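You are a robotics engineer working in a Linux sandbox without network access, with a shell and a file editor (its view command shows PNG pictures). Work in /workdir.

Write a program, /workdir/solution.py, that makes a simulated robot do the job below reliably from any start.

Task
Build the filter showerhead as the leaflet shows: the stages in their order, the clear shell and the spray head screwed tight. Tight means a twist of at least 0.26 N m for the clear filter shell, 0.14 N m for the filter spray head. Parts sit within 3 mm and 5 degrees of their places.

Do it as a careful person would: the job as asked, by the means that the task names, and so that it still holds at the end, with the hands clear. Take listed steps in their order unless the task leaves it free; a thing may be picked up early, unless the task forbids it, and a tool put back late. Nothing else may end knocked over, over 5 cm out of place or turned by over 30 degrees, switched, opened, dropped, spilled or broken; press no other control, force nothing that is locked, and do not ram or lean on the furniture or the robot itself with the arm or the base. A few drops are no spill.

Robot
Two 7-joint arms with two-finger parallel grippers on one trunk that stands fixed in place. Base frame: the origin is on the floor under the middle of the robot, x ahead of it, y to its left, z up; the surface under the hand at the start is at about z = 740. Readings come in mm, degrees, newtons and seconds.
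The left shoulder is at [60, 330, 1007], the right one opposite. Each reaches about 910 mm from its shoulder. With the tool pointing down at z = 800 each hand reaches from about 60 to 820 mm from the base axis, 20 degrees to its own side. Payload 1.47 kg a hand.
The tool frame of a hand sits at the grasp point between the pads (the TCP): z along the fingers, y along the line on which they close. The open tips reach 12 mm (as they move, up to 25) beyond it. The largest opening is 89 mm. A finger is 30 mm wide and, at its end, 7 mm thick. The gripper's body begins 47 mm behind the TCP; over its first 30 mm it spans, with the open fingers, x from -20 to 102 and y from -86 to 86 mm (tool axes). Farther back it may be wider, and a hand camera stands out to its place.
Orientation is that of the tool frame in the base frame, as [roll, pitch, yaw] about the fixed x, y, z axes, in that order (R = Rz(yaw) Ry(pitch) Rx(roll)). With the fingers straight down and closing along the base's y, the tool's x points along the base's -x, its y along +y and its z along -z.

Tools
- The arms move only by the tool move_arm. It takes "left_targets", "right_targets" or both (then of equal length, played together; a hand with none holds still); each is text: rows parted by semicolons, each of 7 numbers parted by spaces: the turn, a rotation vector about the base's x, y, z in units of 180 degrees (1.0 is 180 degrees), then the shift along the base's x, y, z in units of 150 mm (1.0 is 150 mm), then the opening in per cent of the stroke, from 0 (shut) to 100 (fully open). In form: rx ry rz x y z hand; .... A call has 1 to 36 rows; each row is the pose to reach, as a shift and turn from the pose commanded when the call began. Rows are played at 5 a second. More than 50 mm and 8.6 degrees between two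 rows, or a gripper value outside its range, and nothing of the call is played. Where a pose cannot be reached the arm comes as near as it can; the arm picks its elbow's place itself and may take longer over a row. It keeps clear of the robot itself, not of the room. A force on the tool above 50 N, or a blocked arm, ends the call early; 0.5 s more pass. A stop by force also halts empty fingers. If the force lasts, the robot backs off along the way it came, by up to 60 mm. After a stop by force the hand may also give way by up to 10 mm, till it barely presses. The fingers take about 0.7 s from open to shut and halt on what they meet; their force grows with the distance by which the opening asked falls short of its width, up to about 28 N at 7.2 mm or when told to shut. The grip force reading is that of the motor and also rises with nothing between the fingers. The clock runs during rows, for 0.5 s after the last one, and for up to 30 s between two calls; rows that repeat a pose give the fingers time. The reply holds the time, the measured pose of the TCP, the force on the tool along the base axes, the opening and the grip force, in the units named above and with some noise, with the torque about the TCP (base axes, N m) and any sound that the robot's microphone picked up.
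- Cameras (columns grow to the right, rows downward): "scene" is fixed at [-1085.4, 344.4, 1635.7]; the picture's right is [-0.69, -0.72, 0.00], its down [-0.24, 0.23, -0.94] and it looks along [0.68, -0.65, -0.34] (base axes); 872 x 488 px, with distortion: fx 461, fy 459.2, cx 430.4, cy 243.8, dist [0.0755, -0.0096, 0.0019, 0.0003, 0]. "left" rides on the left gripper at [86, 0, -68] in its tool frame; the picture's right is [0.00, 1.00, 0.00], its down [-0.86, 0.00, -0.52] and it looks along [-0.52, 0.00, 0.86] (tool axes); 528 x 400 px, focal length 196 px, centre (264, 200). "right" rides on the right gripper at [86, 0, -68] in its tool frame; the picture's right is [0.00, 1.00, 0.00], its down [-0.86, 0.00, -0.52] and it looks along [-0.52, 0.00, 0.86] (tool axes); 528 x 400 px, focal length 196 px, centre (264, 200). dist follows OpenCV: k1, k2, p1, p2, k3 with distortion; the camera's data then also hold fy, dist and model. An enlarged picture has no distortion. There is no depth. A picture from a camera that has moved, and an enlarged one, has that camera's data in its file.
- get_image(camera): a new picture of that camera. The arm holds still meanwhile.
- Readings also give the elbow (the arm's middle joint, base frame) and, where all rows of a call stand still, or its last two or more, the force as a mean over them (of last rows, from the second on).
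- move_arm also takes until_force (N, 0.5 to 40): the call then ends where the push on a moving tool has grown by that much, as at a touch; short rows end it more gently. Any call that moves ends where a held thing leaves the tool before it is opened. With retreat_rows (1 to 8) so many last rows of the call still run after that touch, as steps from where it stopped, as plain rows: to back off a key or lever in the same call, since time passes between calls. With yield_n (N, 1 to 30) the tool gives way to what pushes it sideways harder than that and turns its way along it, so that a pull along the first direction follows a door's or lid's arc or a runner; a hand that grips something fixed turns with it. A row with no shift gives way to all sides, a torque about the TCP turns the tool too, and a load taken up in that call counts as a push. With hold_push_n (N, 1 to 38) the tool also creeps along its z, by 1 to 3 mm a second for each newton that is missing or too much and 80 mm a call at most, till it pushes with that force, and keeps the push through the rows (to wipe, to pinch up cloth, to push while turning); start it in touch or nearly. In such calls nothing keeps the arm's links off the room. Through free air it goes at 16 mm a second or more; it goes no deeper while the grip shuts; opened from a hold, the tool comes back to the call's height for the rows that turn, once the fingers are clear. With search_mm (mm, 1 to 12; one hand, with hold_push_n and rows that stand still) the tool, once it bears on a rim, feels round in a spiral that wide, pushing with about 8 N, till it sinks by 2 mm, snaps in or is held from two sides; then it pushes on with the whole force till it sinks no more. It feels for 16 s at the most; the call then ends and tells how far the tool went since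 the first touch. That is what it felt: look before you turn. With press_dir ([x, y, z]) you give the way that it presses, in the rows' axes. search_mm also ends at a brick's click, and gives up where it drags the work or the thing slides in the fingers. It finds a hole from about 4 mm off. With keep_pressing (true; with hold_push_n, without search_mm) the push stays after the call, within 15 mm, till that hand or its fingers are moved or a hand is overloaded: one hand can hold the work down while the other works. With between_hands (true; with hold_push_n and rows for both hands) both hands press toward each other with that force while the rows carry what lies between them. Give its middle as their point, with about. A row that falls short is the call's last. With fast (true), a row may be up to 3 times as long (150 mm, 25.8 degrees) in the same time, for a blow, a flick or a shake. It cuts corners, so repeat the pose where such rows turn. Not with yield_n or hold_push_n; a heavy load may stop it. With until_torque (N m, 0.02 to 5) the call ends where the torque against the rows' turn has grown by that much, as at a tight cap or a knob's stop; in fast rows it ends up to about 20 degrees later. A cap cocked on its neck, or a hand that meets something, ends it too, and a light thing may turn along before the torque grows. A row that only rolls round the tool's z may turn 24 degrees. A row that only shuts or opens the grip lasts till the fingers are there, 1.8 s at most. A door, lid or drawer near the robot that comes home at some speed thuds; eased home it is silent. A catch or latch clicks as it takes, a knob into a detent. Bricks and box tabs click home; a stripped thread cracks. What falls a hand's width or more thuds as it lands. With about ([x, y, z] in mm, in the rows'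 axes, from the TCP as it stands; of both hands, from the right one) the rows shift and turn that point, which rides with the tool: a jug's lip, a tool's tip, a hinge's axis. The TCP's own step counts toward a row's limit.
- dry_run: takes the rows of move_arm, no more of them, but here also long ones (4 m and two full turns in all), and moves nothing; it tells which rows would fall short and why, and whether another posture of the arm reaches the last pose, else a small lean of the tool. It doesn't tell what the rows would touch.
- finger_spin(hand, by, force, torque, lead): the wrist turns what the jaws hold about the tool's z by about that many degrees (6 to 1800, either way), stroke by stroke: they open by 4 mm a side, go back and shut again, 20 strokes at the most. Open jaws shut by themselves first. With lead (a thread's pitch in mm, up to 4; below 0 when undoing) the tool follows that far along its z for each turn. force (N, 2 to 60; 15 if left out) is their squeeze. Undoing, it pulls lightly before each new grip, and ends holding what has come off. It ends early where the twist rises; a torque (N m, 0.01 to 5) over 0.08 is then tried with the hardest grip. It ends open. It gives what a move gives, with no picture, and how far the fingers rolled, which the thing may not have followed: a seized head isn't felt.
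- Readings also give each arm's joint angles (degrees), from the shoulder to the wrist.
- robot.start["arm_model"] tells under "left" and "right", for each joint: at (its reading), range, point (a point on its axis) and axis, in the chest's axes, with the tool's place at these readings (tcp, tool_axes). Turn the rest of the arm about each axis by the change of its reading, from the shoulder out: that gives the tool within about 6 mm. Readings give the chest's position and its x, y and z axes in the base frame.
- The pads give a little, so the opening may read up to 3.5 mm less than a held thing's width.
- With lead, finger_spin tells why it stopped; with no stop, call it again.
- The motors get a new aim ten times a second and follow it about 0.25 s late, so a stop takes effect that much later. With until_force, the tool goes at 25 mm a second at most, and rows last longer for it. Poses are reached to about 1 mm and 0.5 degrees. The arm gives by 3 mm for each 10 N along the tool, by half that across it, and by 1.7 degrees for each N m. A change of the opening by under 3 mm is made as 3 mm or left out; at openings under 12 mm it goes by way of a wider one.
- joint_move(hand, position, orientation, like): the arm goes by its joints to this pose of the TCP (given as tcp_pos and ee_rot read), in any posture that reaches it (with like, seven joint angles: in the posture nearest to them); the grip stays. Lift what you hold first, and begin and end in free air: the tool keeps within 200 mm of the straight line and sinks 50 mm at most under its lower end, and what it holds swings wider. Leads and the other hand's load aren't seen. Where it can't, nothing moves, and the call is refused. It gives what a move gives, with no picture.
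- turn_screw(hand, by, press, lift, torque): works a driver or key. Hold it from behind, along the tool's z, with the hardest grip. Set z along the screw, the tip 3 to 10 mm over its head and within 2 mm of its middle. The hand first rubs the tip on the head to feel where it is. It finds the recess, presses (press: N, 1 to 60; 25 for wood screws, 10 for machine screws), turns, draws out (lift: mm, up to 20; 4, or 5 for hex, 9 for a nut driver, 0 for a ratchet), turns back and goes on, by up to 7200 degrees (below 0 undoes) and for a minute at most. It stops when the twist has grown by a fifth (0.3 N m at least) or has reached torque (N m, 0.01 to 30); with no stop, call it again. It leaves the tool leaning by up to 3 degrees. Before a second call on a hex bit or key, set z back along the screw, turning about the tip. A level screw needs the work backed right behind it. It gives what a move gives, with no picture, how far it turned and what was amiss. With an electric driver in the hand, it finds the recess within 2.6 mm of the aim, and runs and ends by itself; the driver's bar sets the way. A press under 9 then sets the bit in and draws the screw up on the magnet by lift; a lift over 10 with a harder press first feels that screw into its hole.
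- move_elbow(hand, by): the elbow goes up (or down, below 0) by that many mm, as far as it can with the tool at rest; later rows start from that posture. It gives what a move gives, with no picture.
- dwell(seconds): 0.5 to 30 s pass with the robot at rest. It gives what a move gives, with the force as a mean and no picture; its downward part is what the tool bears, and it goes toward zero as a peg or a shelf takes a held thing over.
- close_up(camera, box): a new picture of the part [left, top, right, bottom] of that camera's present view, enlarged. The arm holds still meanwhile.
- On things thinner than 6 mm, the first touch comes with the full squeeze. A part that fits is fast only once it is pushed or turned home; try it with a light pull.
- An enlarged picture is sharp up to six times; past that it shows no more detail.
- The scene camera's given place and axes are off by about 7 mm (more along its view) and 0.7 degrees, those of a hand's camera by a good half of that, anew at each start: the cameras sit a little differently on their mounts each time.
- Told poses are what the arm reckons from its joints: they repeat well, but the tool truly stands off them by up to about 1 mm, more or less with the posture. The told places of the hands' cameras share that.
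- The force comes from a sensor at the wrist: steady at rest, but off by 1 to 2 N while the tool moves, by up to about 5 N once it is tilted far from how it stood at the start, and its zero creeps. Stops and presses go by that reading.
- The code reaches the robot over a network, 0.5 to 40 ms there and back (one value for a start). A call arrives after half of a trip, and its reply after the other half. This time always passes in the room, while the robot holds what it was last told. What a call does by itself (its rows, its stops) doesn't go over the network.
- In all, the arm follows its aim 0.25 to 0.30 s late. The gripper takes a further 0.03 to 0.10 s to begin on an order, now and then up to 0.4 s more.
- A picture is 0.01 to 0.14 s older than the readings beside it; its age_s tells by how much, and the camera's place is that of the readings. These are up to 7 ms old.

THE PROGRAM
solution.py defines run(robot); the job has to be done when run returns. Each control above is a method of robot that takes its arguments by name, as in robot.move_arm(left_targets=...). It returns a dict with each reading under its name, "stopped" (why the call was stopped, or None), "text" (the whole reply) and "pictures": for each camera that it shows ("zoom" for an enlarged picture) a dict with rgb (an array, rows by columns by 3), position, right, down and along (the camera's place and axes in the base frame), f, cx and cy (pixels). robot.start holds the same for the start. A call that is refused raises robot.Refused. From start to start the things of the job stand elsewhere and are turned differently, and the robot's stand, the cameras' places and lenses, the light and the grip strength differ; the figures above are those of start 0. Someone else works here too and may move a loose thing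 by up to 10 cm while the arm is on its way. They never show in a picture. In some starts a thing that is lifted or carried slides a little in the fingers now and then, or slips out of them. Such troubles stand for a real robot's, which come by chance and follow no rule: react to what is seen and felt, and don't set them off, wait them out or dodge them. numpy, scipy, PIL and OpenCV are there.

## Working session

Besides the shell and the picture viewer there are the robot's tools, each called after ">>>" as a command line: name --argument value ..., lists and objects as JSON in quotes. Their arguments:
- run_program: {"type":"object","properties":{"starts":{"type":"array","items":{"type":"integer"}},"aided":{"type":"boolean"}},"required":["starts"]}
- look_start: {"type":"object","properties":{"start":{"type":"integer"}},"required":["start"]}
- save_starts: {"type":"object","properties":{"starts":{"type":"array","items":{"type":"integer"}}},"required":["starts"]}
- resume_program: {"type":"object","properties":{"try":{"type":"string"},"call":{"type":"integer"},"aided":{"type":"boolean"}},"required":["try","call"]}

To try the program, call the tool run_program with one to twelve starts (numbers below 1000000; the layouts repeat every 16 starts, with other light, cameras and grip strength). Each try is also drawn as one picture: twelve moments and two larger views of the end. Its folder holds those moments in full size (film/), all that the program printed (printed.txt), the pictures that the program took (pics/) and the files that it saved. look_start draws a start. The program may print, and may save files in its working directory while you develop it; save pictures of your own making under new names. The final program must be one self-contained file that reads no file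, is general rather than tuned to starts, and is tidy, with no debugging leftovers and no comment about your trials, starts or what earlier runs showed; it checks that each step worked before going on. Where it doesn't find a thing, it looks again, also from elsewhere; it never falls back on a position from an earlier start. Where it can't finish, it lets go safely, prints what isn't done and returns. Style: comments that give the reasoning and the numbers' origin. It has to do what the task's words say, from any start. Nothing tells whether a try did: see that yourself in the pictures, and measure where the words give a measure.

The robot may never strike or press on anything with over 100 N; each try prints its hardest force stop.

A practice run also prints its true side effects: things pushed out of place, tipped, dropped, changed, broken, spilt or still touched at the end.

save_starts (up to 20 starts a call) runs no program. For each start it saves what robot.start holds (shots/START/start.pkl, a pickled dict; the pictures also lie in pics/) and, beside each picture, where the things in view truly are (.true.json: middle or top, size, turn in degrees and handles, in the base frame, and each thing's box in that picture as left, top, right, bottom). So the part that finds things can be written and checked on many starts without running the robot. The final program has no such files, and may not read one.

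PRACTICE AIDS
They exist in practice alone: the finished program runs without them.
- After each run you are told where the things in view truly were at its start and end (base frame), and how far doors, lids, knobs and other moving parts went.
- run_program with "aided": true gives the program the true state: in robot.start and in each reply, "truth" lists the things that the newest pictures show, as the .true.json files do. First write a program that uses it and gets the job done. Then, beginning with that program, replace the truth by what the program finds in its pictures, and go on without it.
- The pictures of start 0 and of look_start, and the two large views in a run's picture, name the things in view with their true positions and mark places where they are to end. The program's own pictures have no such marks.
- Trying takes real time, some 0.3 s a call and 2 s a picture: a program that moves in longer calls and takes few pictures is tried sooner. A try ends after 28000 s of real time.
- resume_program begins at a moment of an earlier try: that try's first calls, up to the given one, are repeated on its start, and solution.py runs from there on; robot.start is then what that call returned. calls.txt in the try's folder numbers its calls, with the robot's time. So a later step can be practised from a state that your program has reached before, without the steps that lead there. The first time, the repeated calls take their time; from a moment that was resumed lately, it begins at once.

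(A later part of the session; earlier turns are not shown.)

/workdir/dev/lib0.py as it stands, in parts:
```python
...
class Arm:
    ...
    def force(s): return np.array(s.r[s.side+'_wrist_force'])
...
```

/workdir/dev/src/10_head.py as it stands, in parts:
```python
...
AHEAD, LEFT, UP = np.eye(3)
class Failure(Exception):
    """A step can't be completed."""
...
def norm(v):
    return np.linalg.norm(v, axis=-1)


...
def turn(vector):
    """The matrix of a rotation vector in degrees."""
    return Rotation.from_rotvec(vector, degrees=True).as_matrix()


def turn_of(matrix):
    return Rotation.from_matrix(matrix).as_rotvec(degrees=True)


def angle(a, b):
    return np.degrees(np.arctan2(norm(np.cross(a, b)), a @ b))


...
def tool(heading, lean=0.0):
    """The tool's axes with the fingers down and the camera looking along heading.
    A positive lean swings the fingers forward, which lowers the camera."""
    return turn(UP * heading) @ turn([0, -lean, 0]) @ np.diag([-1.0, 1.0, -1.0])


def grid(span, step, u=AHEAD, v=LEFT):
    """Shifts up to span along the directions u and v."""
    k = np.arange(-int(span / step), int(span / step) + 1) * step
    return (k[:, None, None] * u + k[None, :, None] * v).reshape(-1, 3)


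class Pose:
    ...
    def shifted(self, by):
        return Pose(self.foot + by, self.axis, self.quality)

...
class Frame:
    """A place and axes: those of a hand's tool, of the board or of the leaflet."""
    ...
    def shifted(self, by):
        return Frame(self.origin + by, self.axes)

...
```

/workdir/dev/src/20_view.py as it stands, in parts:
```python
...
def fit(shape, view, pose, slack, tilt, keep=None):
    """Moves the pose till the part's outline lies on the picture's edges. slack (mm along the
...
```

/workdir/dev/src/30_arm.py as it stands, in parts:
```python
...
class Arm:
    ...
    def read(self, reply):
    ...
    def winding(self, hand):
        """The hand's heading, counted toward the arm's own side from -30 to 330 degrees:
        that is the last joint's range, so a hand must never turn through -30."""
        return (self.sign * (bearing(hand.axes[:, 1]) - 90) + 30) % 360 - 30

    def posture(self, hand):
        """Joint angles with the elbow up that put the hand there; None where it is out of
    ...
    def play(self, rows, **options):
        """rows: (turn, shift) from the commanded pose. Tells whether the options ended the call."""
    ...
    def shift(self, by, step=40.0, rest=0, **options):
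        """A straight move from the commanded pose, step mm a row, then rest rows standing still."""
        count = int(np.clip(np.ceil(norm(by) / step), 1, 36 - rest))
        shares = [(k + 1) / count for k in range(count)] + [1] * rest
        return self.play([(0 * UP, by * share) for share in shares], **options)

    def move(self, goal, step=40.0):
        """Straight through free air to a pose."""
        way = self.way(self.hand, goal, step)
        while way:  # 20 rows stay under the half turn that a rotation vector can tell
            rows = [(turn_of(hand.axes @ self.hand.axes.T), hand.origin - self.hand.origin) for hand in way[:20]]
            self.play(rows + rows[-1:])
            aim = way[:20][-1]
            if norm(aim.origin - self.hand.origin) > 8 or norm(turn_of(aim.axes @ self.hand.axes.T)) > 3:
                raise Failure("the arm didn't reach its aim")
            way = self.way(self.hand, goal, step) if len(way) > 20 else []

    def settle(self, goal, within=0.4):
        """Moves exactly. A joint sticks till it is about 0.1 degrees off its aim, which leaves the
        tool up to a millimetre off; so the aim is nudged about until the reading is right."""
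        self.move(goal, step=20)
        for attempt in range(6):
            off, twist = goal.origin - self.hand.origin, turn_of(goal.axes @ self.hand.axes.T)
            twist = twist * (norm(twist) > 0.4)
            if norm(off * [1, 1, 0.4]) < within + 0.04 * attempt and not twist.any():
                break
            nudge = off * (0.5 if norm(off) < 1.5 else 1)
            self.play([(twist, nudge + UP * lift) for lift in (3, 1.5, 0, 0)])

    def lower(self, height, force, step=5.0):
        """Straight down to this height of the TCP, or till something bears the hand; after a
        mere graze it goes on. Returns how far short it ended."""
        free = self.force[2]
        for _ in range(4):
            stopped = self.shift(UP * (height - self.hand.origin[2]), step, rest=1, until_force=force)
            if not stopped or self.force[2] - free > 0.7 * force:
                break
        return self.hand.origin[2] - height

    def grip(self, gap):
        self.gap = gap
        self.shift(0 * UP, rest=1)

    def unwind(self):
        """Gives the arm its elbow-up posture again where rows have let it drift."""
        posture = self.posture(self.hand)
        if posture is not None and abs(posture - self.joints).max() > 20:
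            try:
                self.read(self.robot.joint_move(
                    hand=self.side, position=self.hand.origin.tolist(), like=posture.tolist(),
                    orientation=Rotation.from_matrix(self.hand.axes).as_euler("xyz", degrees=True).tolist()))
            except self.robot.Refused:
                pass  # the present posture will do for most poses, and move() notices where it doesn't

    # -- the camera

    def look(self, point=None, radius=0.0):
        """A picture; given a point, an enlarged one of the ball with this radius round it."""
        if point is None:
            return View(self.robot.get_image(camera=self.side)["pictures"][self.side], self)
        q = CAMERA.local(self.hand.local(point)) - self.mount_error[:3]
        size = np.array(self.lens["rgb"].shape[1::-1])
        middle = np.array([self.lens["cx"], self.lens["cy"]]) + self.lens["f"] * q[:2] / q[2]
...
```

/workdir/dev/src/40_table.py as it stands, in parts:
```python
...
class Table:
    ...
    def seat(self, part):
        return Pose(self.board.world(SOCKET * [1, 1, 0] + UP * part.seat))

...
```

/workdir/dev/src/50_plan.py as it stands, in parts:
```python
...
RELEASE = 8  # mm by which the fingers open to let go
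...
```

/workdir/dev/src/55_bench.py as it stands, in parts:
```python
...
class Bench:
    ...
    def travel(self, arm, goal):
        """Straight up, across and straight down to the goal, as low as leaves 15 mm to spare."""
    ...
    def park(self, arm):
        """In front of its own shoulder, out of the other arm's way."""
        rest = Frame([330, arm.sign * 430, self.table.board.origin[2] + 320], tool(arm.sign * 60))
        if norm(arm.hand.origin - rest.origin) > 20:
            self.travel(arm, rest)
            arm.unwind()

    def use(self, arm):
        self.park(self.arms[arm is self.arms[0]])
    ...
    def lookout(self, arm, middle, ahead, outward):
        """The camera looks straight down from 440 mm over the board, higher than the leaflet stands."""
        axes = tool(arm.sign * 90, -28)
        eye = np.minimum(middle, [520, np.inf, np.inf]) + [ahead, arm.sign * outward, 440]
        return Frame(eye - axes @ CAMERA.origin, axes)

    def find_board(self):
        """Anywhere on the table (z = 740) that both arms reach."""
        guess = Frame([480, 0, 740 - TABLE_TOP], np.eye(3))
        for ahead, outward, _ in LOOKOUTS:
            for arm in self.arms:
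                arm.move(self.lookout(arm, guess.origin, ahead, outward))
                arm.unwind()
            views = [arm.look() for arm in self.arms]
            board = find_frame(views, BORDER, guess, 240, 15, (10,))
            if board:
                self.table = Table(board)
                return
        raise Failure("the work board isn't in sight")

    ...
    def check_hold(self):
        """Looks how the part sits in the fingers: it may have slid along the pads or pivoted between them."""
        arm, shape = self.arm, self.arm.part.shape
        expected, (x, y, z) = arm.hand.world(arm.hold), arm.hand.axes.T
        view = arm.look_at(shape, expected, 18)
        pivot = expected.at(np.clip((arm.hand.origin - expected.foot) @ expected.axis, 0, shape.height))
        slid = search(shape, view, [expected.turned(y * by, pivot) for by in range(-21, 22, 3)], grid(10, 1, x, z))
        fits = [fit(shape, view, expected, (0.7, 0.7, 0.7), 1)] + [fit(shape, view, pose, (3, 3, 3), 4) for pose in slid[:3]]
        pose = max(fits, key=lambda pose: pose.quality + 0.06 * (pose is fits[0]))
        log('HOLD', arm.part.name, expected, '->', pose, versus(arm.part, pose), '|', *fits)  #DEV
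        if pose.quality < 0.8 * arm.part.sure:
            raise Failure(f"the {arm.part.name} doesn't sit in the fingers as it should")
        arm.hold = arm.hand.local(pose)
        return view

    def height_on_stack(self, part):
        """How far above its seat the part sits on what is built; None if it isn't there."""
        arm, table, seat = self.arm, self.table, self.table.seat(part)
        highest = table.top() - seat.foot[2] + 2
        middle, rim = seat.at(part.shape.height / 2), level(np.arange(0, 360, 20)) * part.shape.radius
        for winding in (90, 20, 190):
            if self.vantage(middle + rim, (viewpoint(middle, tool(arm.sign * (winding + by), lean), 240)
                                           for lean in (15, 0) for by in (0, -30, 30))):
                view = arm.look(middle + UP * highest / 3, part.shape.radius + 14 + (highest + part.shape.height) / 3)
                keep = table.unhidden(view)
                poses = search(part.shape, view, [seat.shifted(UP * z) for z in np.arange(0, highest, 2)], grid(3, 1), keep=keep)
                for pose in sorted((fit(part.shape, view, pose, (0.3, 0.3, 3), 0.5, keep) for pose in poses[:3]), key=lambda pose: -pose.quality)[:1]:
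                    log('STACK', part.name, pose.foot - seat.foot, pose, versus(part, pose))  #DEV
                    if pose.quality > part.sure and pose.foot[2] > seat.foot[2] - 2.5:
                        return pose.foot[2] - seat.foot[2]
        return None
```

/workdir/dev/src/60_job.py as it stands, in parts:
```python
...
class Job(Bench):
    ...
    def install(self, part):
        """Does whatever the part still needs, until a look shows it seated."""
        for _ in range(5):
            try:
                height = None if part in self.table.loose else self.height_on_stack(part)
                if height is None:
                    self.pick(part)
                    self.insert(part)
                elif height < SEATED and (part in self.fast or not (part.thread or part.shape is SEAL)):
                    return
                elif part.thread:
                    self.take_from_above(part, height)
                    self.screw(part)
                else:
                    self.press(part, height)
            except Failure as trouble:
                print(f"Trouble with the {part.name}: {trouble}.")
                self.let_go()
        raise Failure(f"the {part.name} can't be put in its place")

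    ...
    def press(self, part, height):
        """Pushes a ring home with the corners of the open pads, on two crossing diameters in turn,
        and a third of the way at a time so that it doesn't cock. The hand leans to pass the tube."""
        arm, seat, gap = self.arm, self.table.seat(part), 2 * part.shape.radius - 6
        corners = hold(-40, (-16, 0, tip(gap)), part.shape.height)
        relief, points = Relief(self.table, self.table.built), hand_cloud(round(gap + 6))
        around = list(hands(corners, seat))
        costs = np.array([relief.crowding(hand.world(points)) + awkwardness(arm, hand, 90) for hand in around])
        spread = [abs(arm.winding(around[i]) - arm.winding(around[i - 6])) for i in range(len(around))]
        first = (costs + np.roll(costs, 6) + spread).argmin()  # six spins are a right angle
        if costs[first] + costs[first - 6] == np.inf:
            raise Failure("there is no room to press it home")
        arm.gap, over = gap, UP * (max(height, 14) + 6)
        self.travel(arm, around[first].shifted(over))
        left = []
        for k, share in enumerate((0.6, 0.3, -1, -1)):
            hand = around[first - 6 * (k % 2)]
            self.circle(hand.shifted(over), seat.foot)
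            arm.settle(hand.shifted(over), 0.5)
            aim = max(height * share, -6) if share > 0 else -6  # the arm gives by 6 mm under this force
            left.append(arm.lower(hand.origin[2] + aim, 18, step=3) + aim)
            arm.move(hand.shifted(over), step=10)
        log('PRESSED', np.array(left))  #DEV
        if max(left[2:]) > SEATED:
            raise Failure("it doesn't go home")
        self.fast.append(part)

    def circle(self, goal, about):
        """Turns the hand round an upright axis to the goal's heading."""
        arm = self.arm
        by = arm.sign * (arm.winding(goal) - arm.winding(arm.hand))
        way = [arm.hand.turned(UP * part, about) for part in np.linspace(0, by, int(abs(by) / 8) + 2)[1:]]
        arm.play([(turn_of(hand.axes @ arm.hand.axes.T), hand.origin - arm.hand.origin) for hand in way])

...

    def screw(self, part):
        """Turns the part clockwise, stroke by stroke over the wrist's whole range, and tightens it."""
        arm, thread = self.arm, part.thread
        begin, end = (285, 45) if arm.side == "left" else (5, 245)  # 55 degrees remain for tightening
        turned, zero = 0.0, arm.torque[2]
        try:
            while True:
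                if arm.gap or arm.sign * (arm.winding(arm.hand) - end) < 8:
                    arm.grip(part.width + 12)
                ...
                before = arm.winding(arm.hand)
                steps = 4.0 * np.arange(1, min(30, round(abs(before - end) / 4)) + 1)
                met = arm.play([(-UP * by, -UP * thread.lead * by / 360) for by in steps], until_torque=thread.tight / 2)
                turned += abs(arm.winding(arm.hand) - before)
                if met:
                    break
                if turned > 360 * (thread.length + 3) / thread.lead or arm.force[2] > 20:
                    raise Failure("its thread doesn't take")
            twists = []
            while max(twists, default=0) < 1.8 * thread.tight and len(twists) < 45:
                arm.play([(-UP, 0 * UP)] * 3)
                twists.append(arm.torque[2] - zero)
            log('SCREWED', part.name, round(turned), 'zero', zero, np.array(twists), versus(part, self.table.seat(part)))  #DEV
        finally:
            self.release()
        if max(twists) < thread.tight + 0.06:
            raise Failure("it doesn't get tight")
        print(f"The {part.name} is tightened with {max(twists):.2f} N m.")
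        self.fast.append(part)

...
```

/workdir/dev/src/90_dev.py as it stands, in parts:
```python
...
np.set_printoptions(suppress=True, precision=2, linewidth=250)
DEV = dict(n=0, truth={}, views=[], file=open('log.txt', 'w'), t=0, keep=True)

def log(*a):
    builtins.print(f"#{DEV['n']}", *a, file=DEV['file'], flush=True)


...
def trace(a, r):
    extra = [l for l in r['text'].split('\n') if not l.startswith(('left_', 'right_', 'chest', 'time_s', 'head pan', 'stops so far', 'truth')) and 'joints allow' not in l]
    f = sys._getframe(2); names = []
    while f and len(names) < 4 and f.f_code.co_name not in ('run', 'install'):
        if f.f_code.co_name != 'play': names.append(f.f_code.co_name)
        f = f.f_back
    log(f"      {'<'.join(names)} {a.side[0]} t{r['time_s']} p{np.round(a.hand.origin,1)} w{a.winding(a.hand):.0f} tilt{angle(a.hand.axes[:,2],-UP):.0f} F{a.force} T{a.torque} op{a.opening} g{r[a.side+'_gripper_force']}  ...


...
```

View /workdir/dev/a.png

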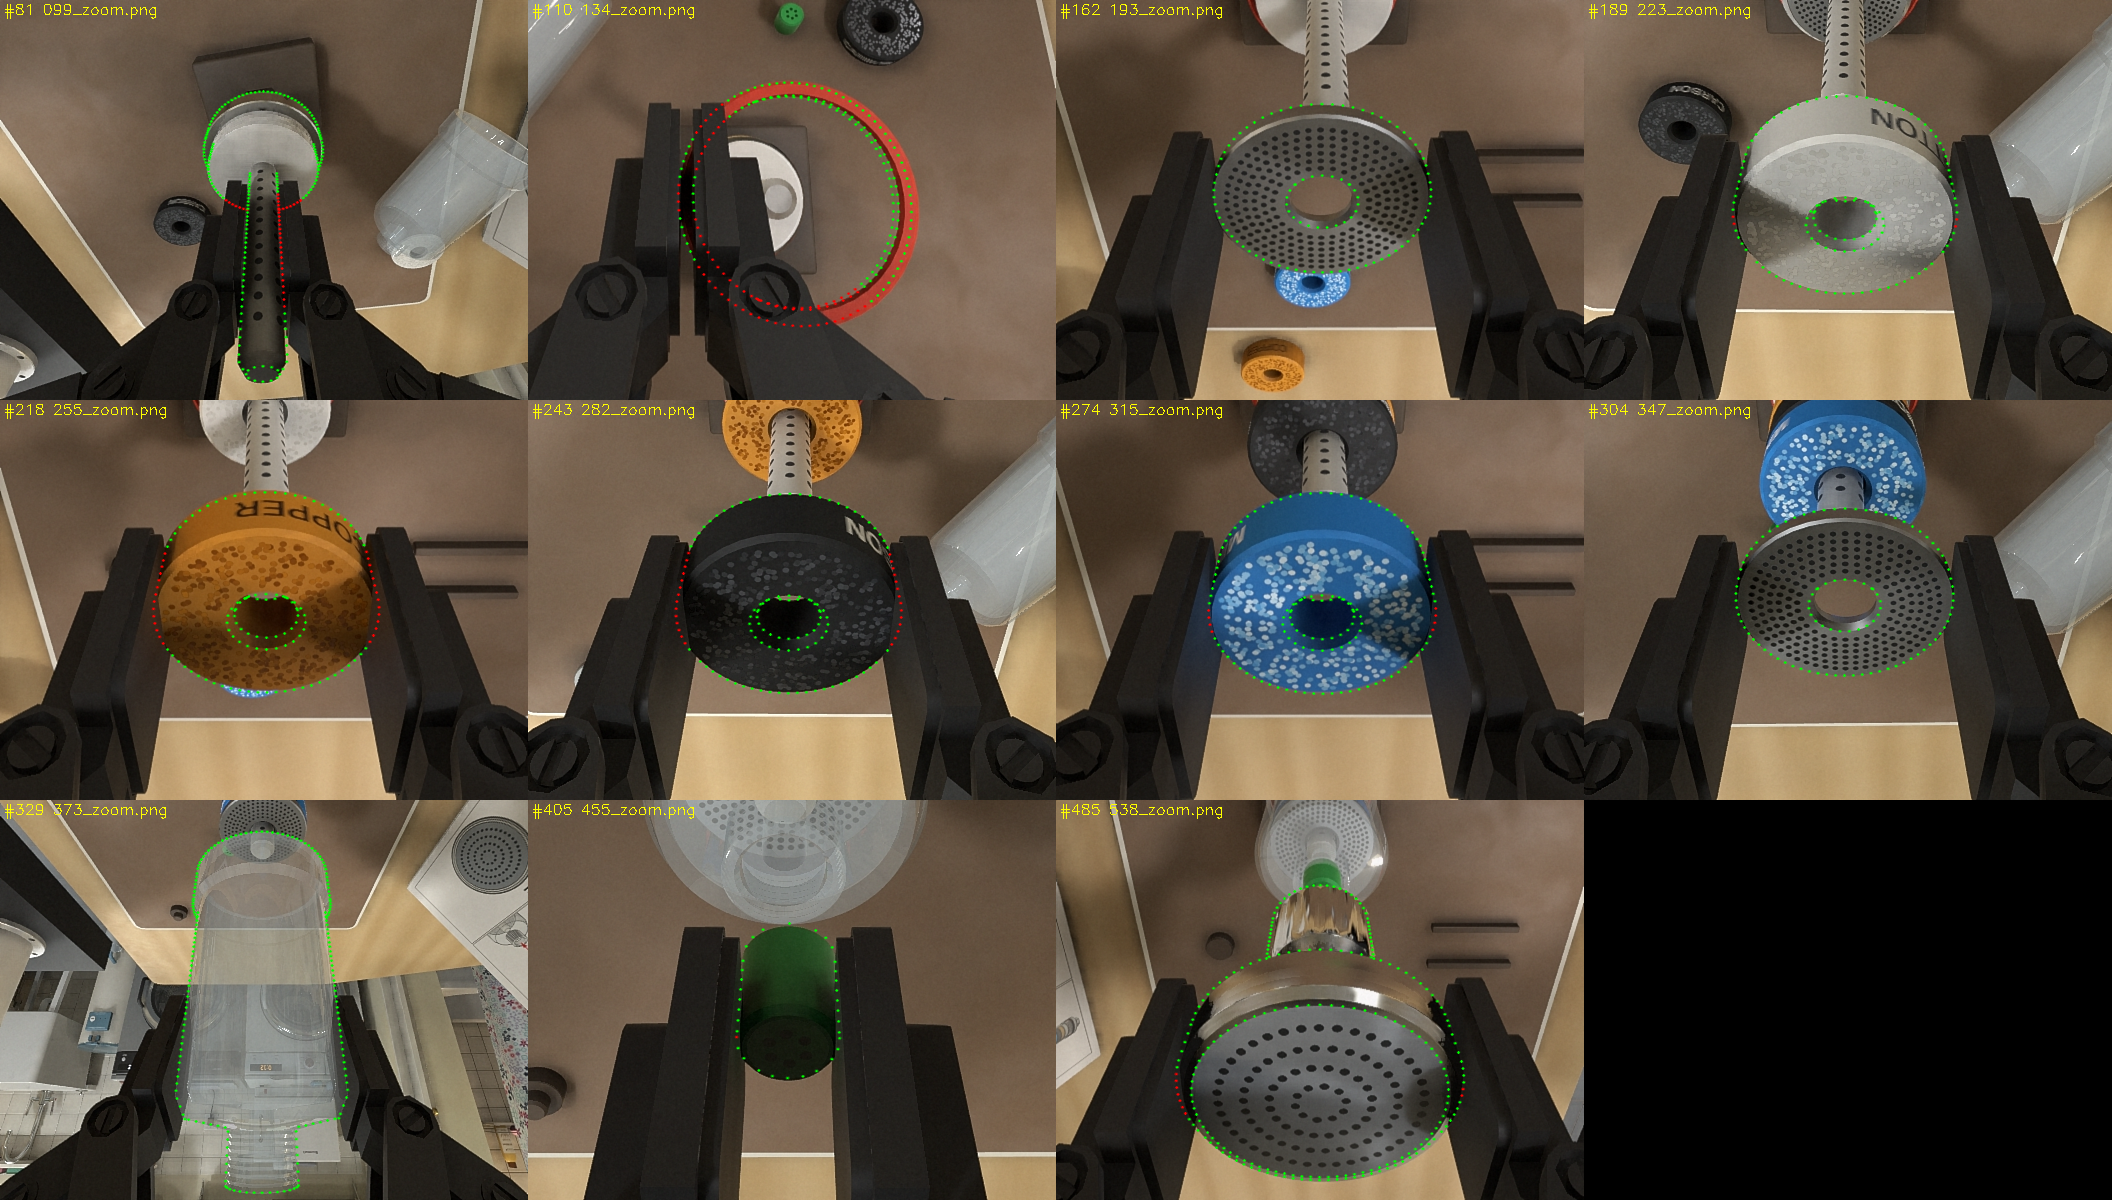

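```bash
cd /workdir/dev; python - <<'E'
def sub(f,a,b,new):
    s=open(f).read(); i=s.index(a); j=s.index(b,i); open(f,'w').write(s[:i]+new+s[j:])
def rep(f,a,b):
    s=open(f).read(); assert a in s,a; open(f,'w').write(s.replace(a,b))
open('ed.py','w').write('''def sub(f,a,b,new):
    f='/workdir/dev/src/'+f; s=open(f).read(); i=s.index(a); j=s.index(b,i) if b else len(s); open(f,'w').write(s[:i]+new+s[j:])
def rep(f,a,b):
    f='/workdir/dev/src/'+f; s=open(f).read(); assert a in s,a; open(f,'w').write(s.replace(a,b))
H,V,A,P,T,L,B,J,D='10_head.py 20_view.py 30_arm.py 35_parts.py 40_table.py 50_plan.py 55_bench.py 60_job.py 90_dev.py'.split()
''')
from ed import *
sub(A,"    def lower(","    def grip(",'''    def lower(self, height, force, step=5.0):
        """Straight down to this height of the TCP, or till something bears the hand; after a
        mere graze it goes on. Returns how far short it ended."""
        before = np.inf
        while height + 0.5 < self.hand.origin[2] < before - 1:
            before = self.hand.origin[2]
            if not self.shift(UP * (height - before), step, rest=1, until_force=force):
                break
        return self.hand.origin[2] - height

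''')
sub(A,"    def unwind(","    # -- the camera",'''    def swing_to(self, goal):
        """Goes to a pose by the joints, into the elbow-up posture whatever the present one is."""
        self.read(self.robot.joint_move(
            hand=self.side, position=(goal.origin + self.offset).tolist(), like=self.posture(goal).tolist(),
            orientation=Rotation.from_matrix(goal.axes).as_euler("xyz", degrees=True).tolist()))

''')
rep(B,'''            self.travel(arm, rest)
            arm.unwind()
''','''            self.travel(arm, rest)
            if abs(arm.posture(rest) - arm.joints).max() > 30:  # rows let the elbow drift
                arm.swing_to(rest)
''')
rep(B,'''                arm.move(self.lookout(arm, guess.origin, ahead, outward))
                arm.unwind()
''','''                arm.swing_to(self.lookout(arm, guess.origin, ahead, outward))
''')
rep(B,'''        fits = [fit(shape, view, expected, (0.7, 0.7, 0.7), 1)] + [fit(shape, view, pose, (3, 3, 3), 4) for pose in slid[:3]]
        pose = max(fits, key=lambda pose: pose.quality + 0.06 * (pose is fits[0]))
''','''        fits = [fit(shape, view, expected, (1, 1, 1), 1.5)] + [fit(shape, view, pose, (3, 3, 3), 3) for pose in slid[:4]]
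        # One view hardly tells a tilt from a shift along the line of sight, so the smaller change is preferred.
        pose = max(fits, key=lambda pose: pose.quality + 0.08 * (pose is fits[0]) - 0.01 * angle(pose.axis, expected.axis))
''')
rep(B,"np.arange(0, highest, 2)], grid(3, 1), keep=keep)","np.arange(0, highest, 1)], grid(1, 1), keep=keep)")
rep(B,"(0.3, 0.3, 3), 0.5, keep)","(0.3, 0.3, 3), 1.5, keep)")
sub(J,"        arm, seat, gap = self.arm, self.table.seat(part), 2","        corners =","        arm, seat, gap = self.arm, self.table.seat(part), 2 * part.shape.radius - 6.5\n")
sub(J,"        left = []\n","        log('PRESSED'",'''        left = []
        for k, aim in enumerate((0.6 * height - 3, 0.3 * height - 4, -15, -15)):  # the arm gives by 4 mm for 10 N
            hand = around[first - 6 * (k % 2)]
            if k:
                self.circle(hand, seat.foot)
            arm.gap = gap
            arm.settle(hand.shifted(over), 0.5)
            left.append(arm.lower(hand.origin[2] + aim, 20, step=3) + aim)
            arm.grip(gap + 2 * RELEASE)  # pads that have slipped onto the ring's side would lift everything
            arm.move(hand.shifted(over), step=10)
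''')
sub(J,"    def screw(","            twists = []",'''    def screw(self, part, height):
        """Turns the part clockwise, stroke by stroke over the wrist's range, and tightens it."""
        arm, thread = self.arm, part.thread
        begin, end = (295, 45) if arm.side == "left" else (-5, 245)  # 55 degrees remain for tightening
        zero, met = arm.torque[2], False
        try:
            while not met:
                if height < -3 or arm.force[2] > 20:
                    raise Failure("its thread doesn't take")
                if arm.gap or arm.sign * (arm.winding(arm.hand) - end) < 8:
                    arm.grip(part.width + 12)
                    start = Frame(arm.hand.origin, tool(arm.sign * begin))
                    arm.roll(arm.sign * (arm.winding(arm.hand) - begin), 22)
                    arm.settle(start, 0.6)
                    zero = arm.torque[2]
                    arm.grip(0)
                # A stop takes effect late, so the last millimetre of the thread is turned slowly.
                before, free = arm.winding(arm.hand), (height - 1) / thread.lead * 360
                by, step = (min(free, abs(before - end)), 12) if free > 10 else (min(140, abs(before - end)), 4)
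                met = arm.roll(by, step, thread.lead, until_torque=thread.tight / 2 + 0.01 * step)
                height -= abs(arm.winding(arm.hand) - before) / 360 * thread.lead
''')
rep(J,"round(turned), 'zero'","'left', round(height, 2), 'zero'")
rep(J,"                    self.screw(part)","                    self.screw(part, height)")
rep(J,"            self.screw(part)\n","            self.screw(part, part.thread.length)\n")
rep(A,"    def move(self",'''    def roll(self, by, step, lead=0.0, **options):
        """Turns an upright hand clockwise, step degrees a row, sinking by lead mm a turn."""
        turns = np.linspace(0, by, int(abs(by) / step) + 2)[1:]
        return self.play([(-UP * t, -UP * lead * t / 360) for t in turns], fast=True, **options)

    def move(self''')
rep(A,"        self.move(goal, step=20)\n        for attempt","        if norm(goal.origin - self.hand.origin) > 3 or norm(turn_of(goal.axes @ self.hand.axes.T)) > 3:\n            self.move(goal, step=20)\n        for attempt")
rep(J,"            if k:\n                self.circle(hand, seat.foot)\n            arm.gap = gap\n","            arm.gap = gap\n            if k:\n                self.circle(hand, seat.foot)\n")
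rep(D,"t{r['time_s']} p","t{r['time_s']}/{time.time()-DEV['t']:.0f} p")
rep(D,"t=0, keep","t=time.time(), keep")
E
sh build.sh
```

```text
(no output)
```

>>> run_program --starts '[1,9,2,8,4,7]' --aided true

```text
start 1: the program ran to its end; ended at 206 s after 137 calls; force stops 0; side effects: none; picture: runs/040_start1/film.png
truly, at the start (base frame, mm): shower filter base middle [290.0, -61.0, 809.0], turned -109.0 degrees; filter housing seal middle [359.0, 134.0, 757.0], turned -90.0 degrees; steel filter screen middle [359.0, 225.0, 758.0], turned -90.0 degrees; cotton filter stage middle [530.0, -254.0, 755.0], turned -17.0 degrees; copper filter stage middle [560.0, 23.0, 755.0], turned 51.0 degrees; carbon filter stage middle [434.0, -77.0, 755.0], turned 95.0 degrees; mineral filter stage middle [415.0, 302.0, 747.0], turned -29.0 degrees; steel filter screen middle [359.0, -205.0, 758.0], turned -90.0 degrees; flow restrictor middle [298.0, 3.0, 757.0], turned -118.0 degrees; clear filter shell middle [523.0, -97.0, 776.0], turned -48.0 degrees; filter spray head middle [518.0, 167.0, 780.0], turned 16.0 degrees; brown work board middle [444.0, 10.0, 752.0], turned -90.0 degrees
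truly, at the end (base frame, mm): shower filter base middle [469.0, 10.0, 809.0], turned -90.0 degrees; filter housing seal middle [470.0, 9.0, 789.0], turned -92.0 degrees; steel filter screen middle [359.0, 225.0, 758.0], turned -90.0 degrees; cotton filter stage middle [530.0, -254.0, 755.0], turned -17.0 degrees; copper filter stage middle [560.0, 23.0, 755.0], turned 51.0 degrees; carbon filter stage middle [434.0, -77.0, 755.0], turned 95.0 degrees; mineral filter stage middle [415.0, 302.0, 747.0], turned -29.0 degrees; steel filter screen middle [359.0, -205.0, 758.0], turned -90.0 degrees; flow restrictor middle [298.0, 3.0, 757.0], turned -118.0 degrees; clear filter shell middle [534.0, -87.0, 776.0], turned 38.0 degrees; filter spray head middle [518.0, 167.0, 780.0], turned 16.0 degrees
#131 Trouble with the seal: the arm didn't reach its aim.
#133 Trouble with the seal: the arm didn't reach its aim.
#134 Trouble with the seal: the arm didn't reach its aim.
#135 Trouble with the seal: the arm didn't reach its aim.
#135 Stopped: the seal can't be put in its place. Not in place: seal, lower screen, cotton stage, copper stage, carbon stage, mineral stage, upper screen, shell, restrictor, spray head.
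137 calls 56 pictures 279 s, cpu 35

start 9: the program ran to its end; ended at 228 s after 147 calls; force stops 0; side effects: none; picture: runs/040_start9/film.png
truly, at the start (base frame, mm): shower filter base middle [392.0, 34.0, 809.0], turned 56.0 degrees; filter housing seal middle [436.0, 175.0, 757.0], turned -88.0 degrees; steel filter screen middle [433.0, 266.0, 758.0], turned -88.0 degrees; cotton filter stage middle [533.0, -188.0, 755.0], turned -29.0 degrees; copper filter stage middle [704.0, 344.0, 747.0], turned 119.0 degrees; carbon filter stage middle [479.0, -19.0, 755.0], turned -76.0 degrees; mineral filter stage middle [554.0, 353.0, 747.0], turned -99.0 degrees; steel filter screen middle [448.0, -164.0, 758.0], turned -88.0 degrees; flow restrictor middle [481.0, -68.0, 757.0], turned 71.0 degrees; clear filter shell middle [646.0, 4.0, 776.0], turned 120.0 degrees; filter spray head middle [654.0, 175.0, 780.0], turned -21.0 degrees; brown work board middle [526.0, 53.0, 752.0], turned -88.0 degrees
truly, at the end (base frame, mm): shower filter base middle [551.0, 54.0, 809.0], turned 31.0 degrees; filter housing seal middle [551.0, 54.0, 780.0], turned -87.0 degrees; steel filter screen middle [433.0, 265.0, 758.0], turned -88.0 degrees; cotton filter stage middle [533.0, -188.0, 755.0], turned -29.0 degrees; copper filter stage middle [704.0, 344.0, 747.0], turned 119.0 degrees; carbon filter stage middle [479.0, -19.0, 755.0], turned -76.0 degrees; mineral filter stage middle [554.0, 353.0, 747.0], turned -99.0 degrees; steel filter screen middle [448.0, -164.0, 758.0], turned -88.0 degrees; flow restrictor middle [481.0, -68.0, 757.0], turned 71.0 degrees; clear filter shell middle [644.0, 3.0, 776.0], turned -176.0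 degrees; filter spray head middle [654.0, 175.0, 780.0], turned -21.0 degrees
#142 Trouble with the seal: the arm didn't reach its aim.
#143 Trouble with the seal: the arm didn't reach its aim.
#144 Trouble with the seal: the arm didn't reach its aim.
#144 Stopped: the seal can't be put in its place. Not in place: seal, lower screen, cotton stage, copper stage, carbon stage, mineral stage, upper screen, shell, restrictor, spray head.
147 calls 52 pictures 323 s, cpu 32

start 2: the program ran to its end; ended at 213 s after 144 calls; force stops 0; side effects: none; picture: runs/040_start2/film.png
truly, at the start (base frame, mm): shower filter base middle [480.0, -146.0, 809.0], turned -80.0 degrees; filter housing seal middle [443.0, -18.0, 757.0], turned -92.0 degrees; steel filter screen middle [446.0, 73.0, 758.0], turned -92.0 degrees; cotton filter stage middle [674.0, -412.0, 754.0], turned -47.0 degrees; copper filter stage middle [605.0, 23.0, 755.0], turned -136.0 degrees; carbon filter stage middle [538.0, -240.0, 755.0], turned 88.0 degrees; mineral filter stage middle [514.0, 152.0, 747.0], turned 65.0 degrees; steel filter screen middle [434.0, -357.0, 758.0], turned -92.0 degrees; flow restrictor middle [476.0, -214.0, 757.0], turned -156.0 degrees; clear filter shell middle [648.0, -291.0, 775.0], turned 177.0 degrees; filter spray head middle [639.0, -203.0, 780.0], turned 4.0 degrees; brown work board middle [525.0, -145.0, 752.0], turned -92.0 degrees
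truly, at the end (base frame, mm): shower filter base middle [550.0, -145.0, 809.0], turned -91.0 degrees; filter housing seal middle [444.0, -17.0, 757.0], turned -90.0 degrees; steel filter screen middle [446.0, 73.0, 758.0], turned -92.0 degrees; cotton filter stage middle [674.0, -412.0, 754.0], turned -47.0 degrees; copper filter stage middle [605.0, 23.0, 755.0], turned -136.0 degrees; carbon filter stage middle [539.0, -240.0, 755.0], turned 88.0 degrees; mineral filter stage middle [514.0, 152.0, 747.0], turned 65.0 degrees; steel filter screen middle [434.0, -357.0, 758.0], turned -92.0 degrees; flow restrictor middle [476.0, -214.0, 757.0], turned -156.0 degrees; clear filter shell middle [648.0, -296.0, 775.0], turned -95.0 degrees; filter spray head middle [639.0, -203.0, 780.0], turned 4.0 degrees; brown work board middle [525.0, -145.0, 752.0], turned -92.0 degrees; shower filter leaflet middle [859.0, -185.0, 873.0], turned -98.0 degrees
#113 Trouble with the seal: the arm was stopped on its way: stopped in row 4 (right hand): the held thing left the tool; the commanded pose is now the measured one.
#141 Trouble with the seal: the arm didn't reach its aim.
#142 Trouble with the seal: the arm didn't reach its aim.
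#143 Trouble with the seal: the arm didn't reach its aim.
#143 Stopped: the seal can't be put in its place. Not in place: seal, lower screen, cotton stage, copper stage, carbon stage, mineral stage, upper screen, shell, restrictor, spray head.
#144 The hands may not be clear: the arm didn't reach its aim.
144 calls 55 pictures 276 s, cpu 34

start 8: the program ran to its end; ended at 210 s after 132 calls; force stops 0; side effects: none; picture: runs/040_start8/film.png
truly, at the start (base frame, mm): shower filter base middle [419.0, -40.0, 809.0], turned -90.0 degrees; filter housing seal middle [309.0, 84.0, 757.0], turned -90.0 degrees; steel filter screen middle [309.0, 175.0, 758.0], turned -90.0 degrees; cotton filter stage middle [309.0, -337.0, 747.0], turned -146.0 degrees; copper filter stage middle [536.0, 290.0, 747.0], turned -147.0 degrees; carbon filter stage middle [390.0, -198.0, 755.0], turned 32.0 degrees; mineral filter stage middle [412.0, 252.0, 747.0], turned -63.0 degrees; steel filter screen middle [309.0, -255.0, 758.0], turned -90.0 degrees; flow restrictor middle [364.0, -36.0, 757.0], turned 120.0 degrees; clear filter shell middle [505.0, -50.0, 776.0], turned -70.0 degrees; filter spray head middle [486.0, 56.0, 780.0], turned -35.0 degrees; brown work board middle [394.0, -40.0, 752.0], turned -90.0 degrees; shower filter leaflet middle [719.0, -95.0, 873.0], turned -98.0 degrees
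truly, at the end (base frame, mm): shower filter base middle [419.0, -40.0, 809.0], turned -90.0 degrees; filter housing seal middle [420.0, -40.0, 780.0], turned -89.0 degrees; steel filter screen middle [309.0, 175.0, 758.0], turned -90.0 degrees; cotton filter stage middle [309.0, -337.0, 747.0], turned -146.0 degrees; copper filter stage middle [536.0, 290.0, 747.0], turned -147.0 degrees; carbon filter stage middle [390.0, -198.0, 755.0], turned 32.0 degrees; mineral filter stage middle [412.0, 252.0, 747.0], turned -63.0 degrees; steel filter screen middle [309.0, -255.0, 758.0], turned -90.0 degrees; flow restrictor middle [364.0, -36.0, 757.0], turned 120.0 degrees; clear filter shell middle [507.0, -50.0, 776.0], turned -5.0 degrees; filter spray head middle [486.0, 56.0, 780.0], turned -35.0 degrees; brown work board middle [394.0, -40.0, 752.0], turned -90.0 degrees; shower filter leaflet middle [719.0, -95.0, 873.0], turned -98.0 degrees
#129 Trouble with the seal: the arm didn't reach its aim.
#130 Trouble with the seal: the arm didn't reach its aim.
#131 Trouble with the seal: the arm didn't reach its aim.
#131 Stopped: the seal can't be put in its place. Not in place: seal, lower screen, cotton stage, copper stage, carbon stage, mineral stage, upper screen, shell, restrictor, spray head.
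#132 The hands may not be clear: the arm didn't reach its aim.
132 calls 46 pictures 286 s, cpu 36

start 4: the program ran to its end; ended at 200 s after 138 calls; force stops 0; side effects: none; picture: runs/040_start4/film.png
truly, at the start (base frame, mm): shower filter base middle [446.0, -39.0, 809.0], turned 58.0 degrees; filter housing seal middle [498.0, 59.0, 757.0], turned -89.0 degrees; steel filter screen middle [496.0, 150.0, 758.0], turned -89.0 degrees; cotton filter stage middle [695.0, -384.0, 747.0], turned 97.0 degrees; copper filter stage middle [728.0, -4.0, 755.0], turned -76.0 degrees; carbon filter stage middle [528.0, -51.0, 755.0], turned -95.0 degrees; mineral filter stage middle [571.0, 68.0, 755.0], turned -169.0 degrees; steel filter screen middle [504.0, -280.0, 758.0], turned -89.0 degrees; flow restrictor middle [431.0, -201.0, 757.0], turned -105.0 degrees; clear filter shell middle [654.0, -200.0, 776.0], turned -179.0 degrees; filter spray head middle [672.0, -84.0, 780.0], turned 10.0 degrees; brown work board middle [585.0, -64.0, 752.0], turned -89.0 degrees
truly, at the end (base frame, mm): shower filter base middle [610.0, -63.0, 809.0], turned -29.0 degrees; filter housing seal middle [610.0, -63.0, 790.0], turned -102.0 degrees; steel filter screen middle [496.0, 150.0, 758.0], turned -89.0 degrees; cotton filter stage middle [695.0, -384.0, 747.0], turned 97.0 degrees; copper filter stage middle [728.0, -4.0, 755.0], turned -76.0 degrees; carbon filter stage middle [528.0, -51.0, 755.0], turned -95.0 degrees; mineral filter stage middle [571.0, 68.0, 755.0], turned -169.0 degrees; steel filter screen middle [504.0, -280.0, 758.0], turned -89.0 degrees; flow restrictor middle [431.0, -201.0, 757.0], turned -105.0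 degrees; clear filter shell middle [654.0, -214.0, 776.0], turned -93.0 degrees; filter spray head middle [672.0, -84.0, 780.0], turned 10.0 degrees
truly, parts that move: heated towel rail switch slides from 0 (shut) to 13 (open) mm: 0 at the start, 0 to 0 on the way, 0 at the end
#130 Trouble with the seal: there is no room to press it home.
#132 Trouble with the seal: there is no room to press it home.
#134 Trouble with the seal: there is no room to press it home.
#136 Trouble with the seal: there is no room to press it home.
#136 Stopped: the seal can't be put in its place. Not in place: seal, lower screen, cotton stage, copper stage, carbon stage, mineral stage, upper screen, shell, restrictor, spray head.
138 calls 62 pictures 269 s, cpu 41

start 7: the program ran to its end; ended at 239 s after 165 calls; force stops 0; side effects: none; picture: runs/040_start7/film.png
truly, at the start (base frame, mm): shower filter base middle [410.0, -99.0, 809.0], turned 176.0 degrees; filter housing seal middle [459.0, 84.0, 757.0], turned -90.0 degrees; steel filter screen middle [459.0, 175.0, 758.0], turned -90.0 degrees; cotton filter stage middle [584.0, -214.0, 755.0], turned 146.0 degrees; copper filter stage middle [644.0, 143.0, 755.0], turned 143.0 degrees; carbon filter stage middle [376.0, -21.0, 753.0], turned -38.0 degrees; mineral filter stage middle [565.0, 113.0, 755.0], turned -95.0 degrees; steel filter screen middle [459.0, -255.0, 758.0], turned -90.0 degrees; flow restrictor middle [376.0, -269.0, 749.0], turned 75.0 degrees; clear filter shell middle [667.0, -61.0, 776.0], turned -7.0 degrees; filter spray head middle [602.0, 286.0, 772.0], turned 7.0 degrees; brown work board middle [544.0, -40.0, 752.0], turned -90.0 degrees
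truly, at the end (base frame, mm): shower filter base middle [569.0, -40.0, 809.0], turned 149.0 degrees; filter housing seal middle [569.0, -40.0, 791.0], turned -75.0 degrees; steel filter screen middle [459.0, 175.0, 758.0], turned -90.0 degrees; cotton filter stage middle [584.0, -214.0, 755.0], turned 146.0 degrees; copper filter stage middle [644.0, 143.0, 755.0], turned 143.0 degrees; carbon filter stage middle [376.0, -21.0, 753.0], turned -38.0 degrees; mineral filter stage middle [565.0, 113.0, 755.0], turned -95.0 degrees; steel filter screen middle [459.0, -255.0, 758.0], turned -90.0 degrees; flow restrictor middle [376.0, -269.0, 749.0], turned 75.0 degrees; clear filter shell middle [669.0, -46.0, 776.0], turned 78.0 degrees; filter spray head middle [602.0, 286.0, 772.0], turned 7.0 degrees
#157 Trouble with the seal: there is no room to press it home.
#159 Trouble with the seal: there is no room to press it home.
#161 Trouble with the seal: there is no room to press it home.
#163 Trouble with the seal: there is no room to press it home.
#163 Stopped: the seal can't be put in its place. Not in place: seal, lower screen, cotton stage, copper stage, carbon stage, mineral stage, upper screen, shell, restrictor, spray head.
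165 calls 61 pictures 365 s, cpu 50
```

```bash
cd /workdir; ls; ls dev dev/src; wc -l dev/src/*; cat dev/lg.sh
```

```text
__pycache__
dev
pics
runs
shots
solution.py
start0
dev:
_all.py
a.png
b.png
build.sh
cams.py
ed.py
exp.sh
exp1.py
exp10.py
exp11.py
exp12.py
exp13.py
exp14.py
exp2.py
exp3.py
exp4.py
exp5.py
exp6.py
exp7.py
exp8.py
exp9.py
expc.py
fit0.py
frames.pkl
lg.sh
lib.py
lib0.py
m_left.png
m_right.png
m_scene.png
mo.py
mont.py
mounts.pkl
src
src_exp
t1.py
t10.py
t11.py
t12.py
t13.py
t2.py
t3.py
t4.py
t5.py
t6.py
t7.py
t8.py
t9.py
util.py

dev/src:
10_head.py
20_view.py
30_arm.py
35_parts.py
40_table.py
50_plan.py
55_bench.py
60_job.py
90_dev.py
  121 dev/src/10_head.py
  291 dev/src/20_view.py
  226 dev/src/30_arm.py
   67 dev/src/35_parts.py
  171 dev/src/40_table.py
  106 dev/src/50_plan.py
  243 dev/src/55_bench.py
  249 dev/src/60_job.py
   73 dev/src/90_dev.py
 1547 total
# lg.sh run [from [to]] : the log's lines for these calls;  lg.sh run k : key lines
f=$(ls -d /workdir/runs/$(printf %03d $1)_start${S:-*})/log.txt
if [ "$2" = k ]; then grep -E '^#[0-9]+ [A-Z]' $f | sed 's/ |.*//' | cut -c1-${W:-200}
else awk -v a=$2 -v b=${3:-99999} '{n=substr($1,2)+0} n>=a && n<=b' $f | sed 's/ q\[[^]]*\]//; s/  */ /g; s/the force on the tool changed by as much as was asked.*/(force)/' | cut -c1-${W:-230}; fi
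```

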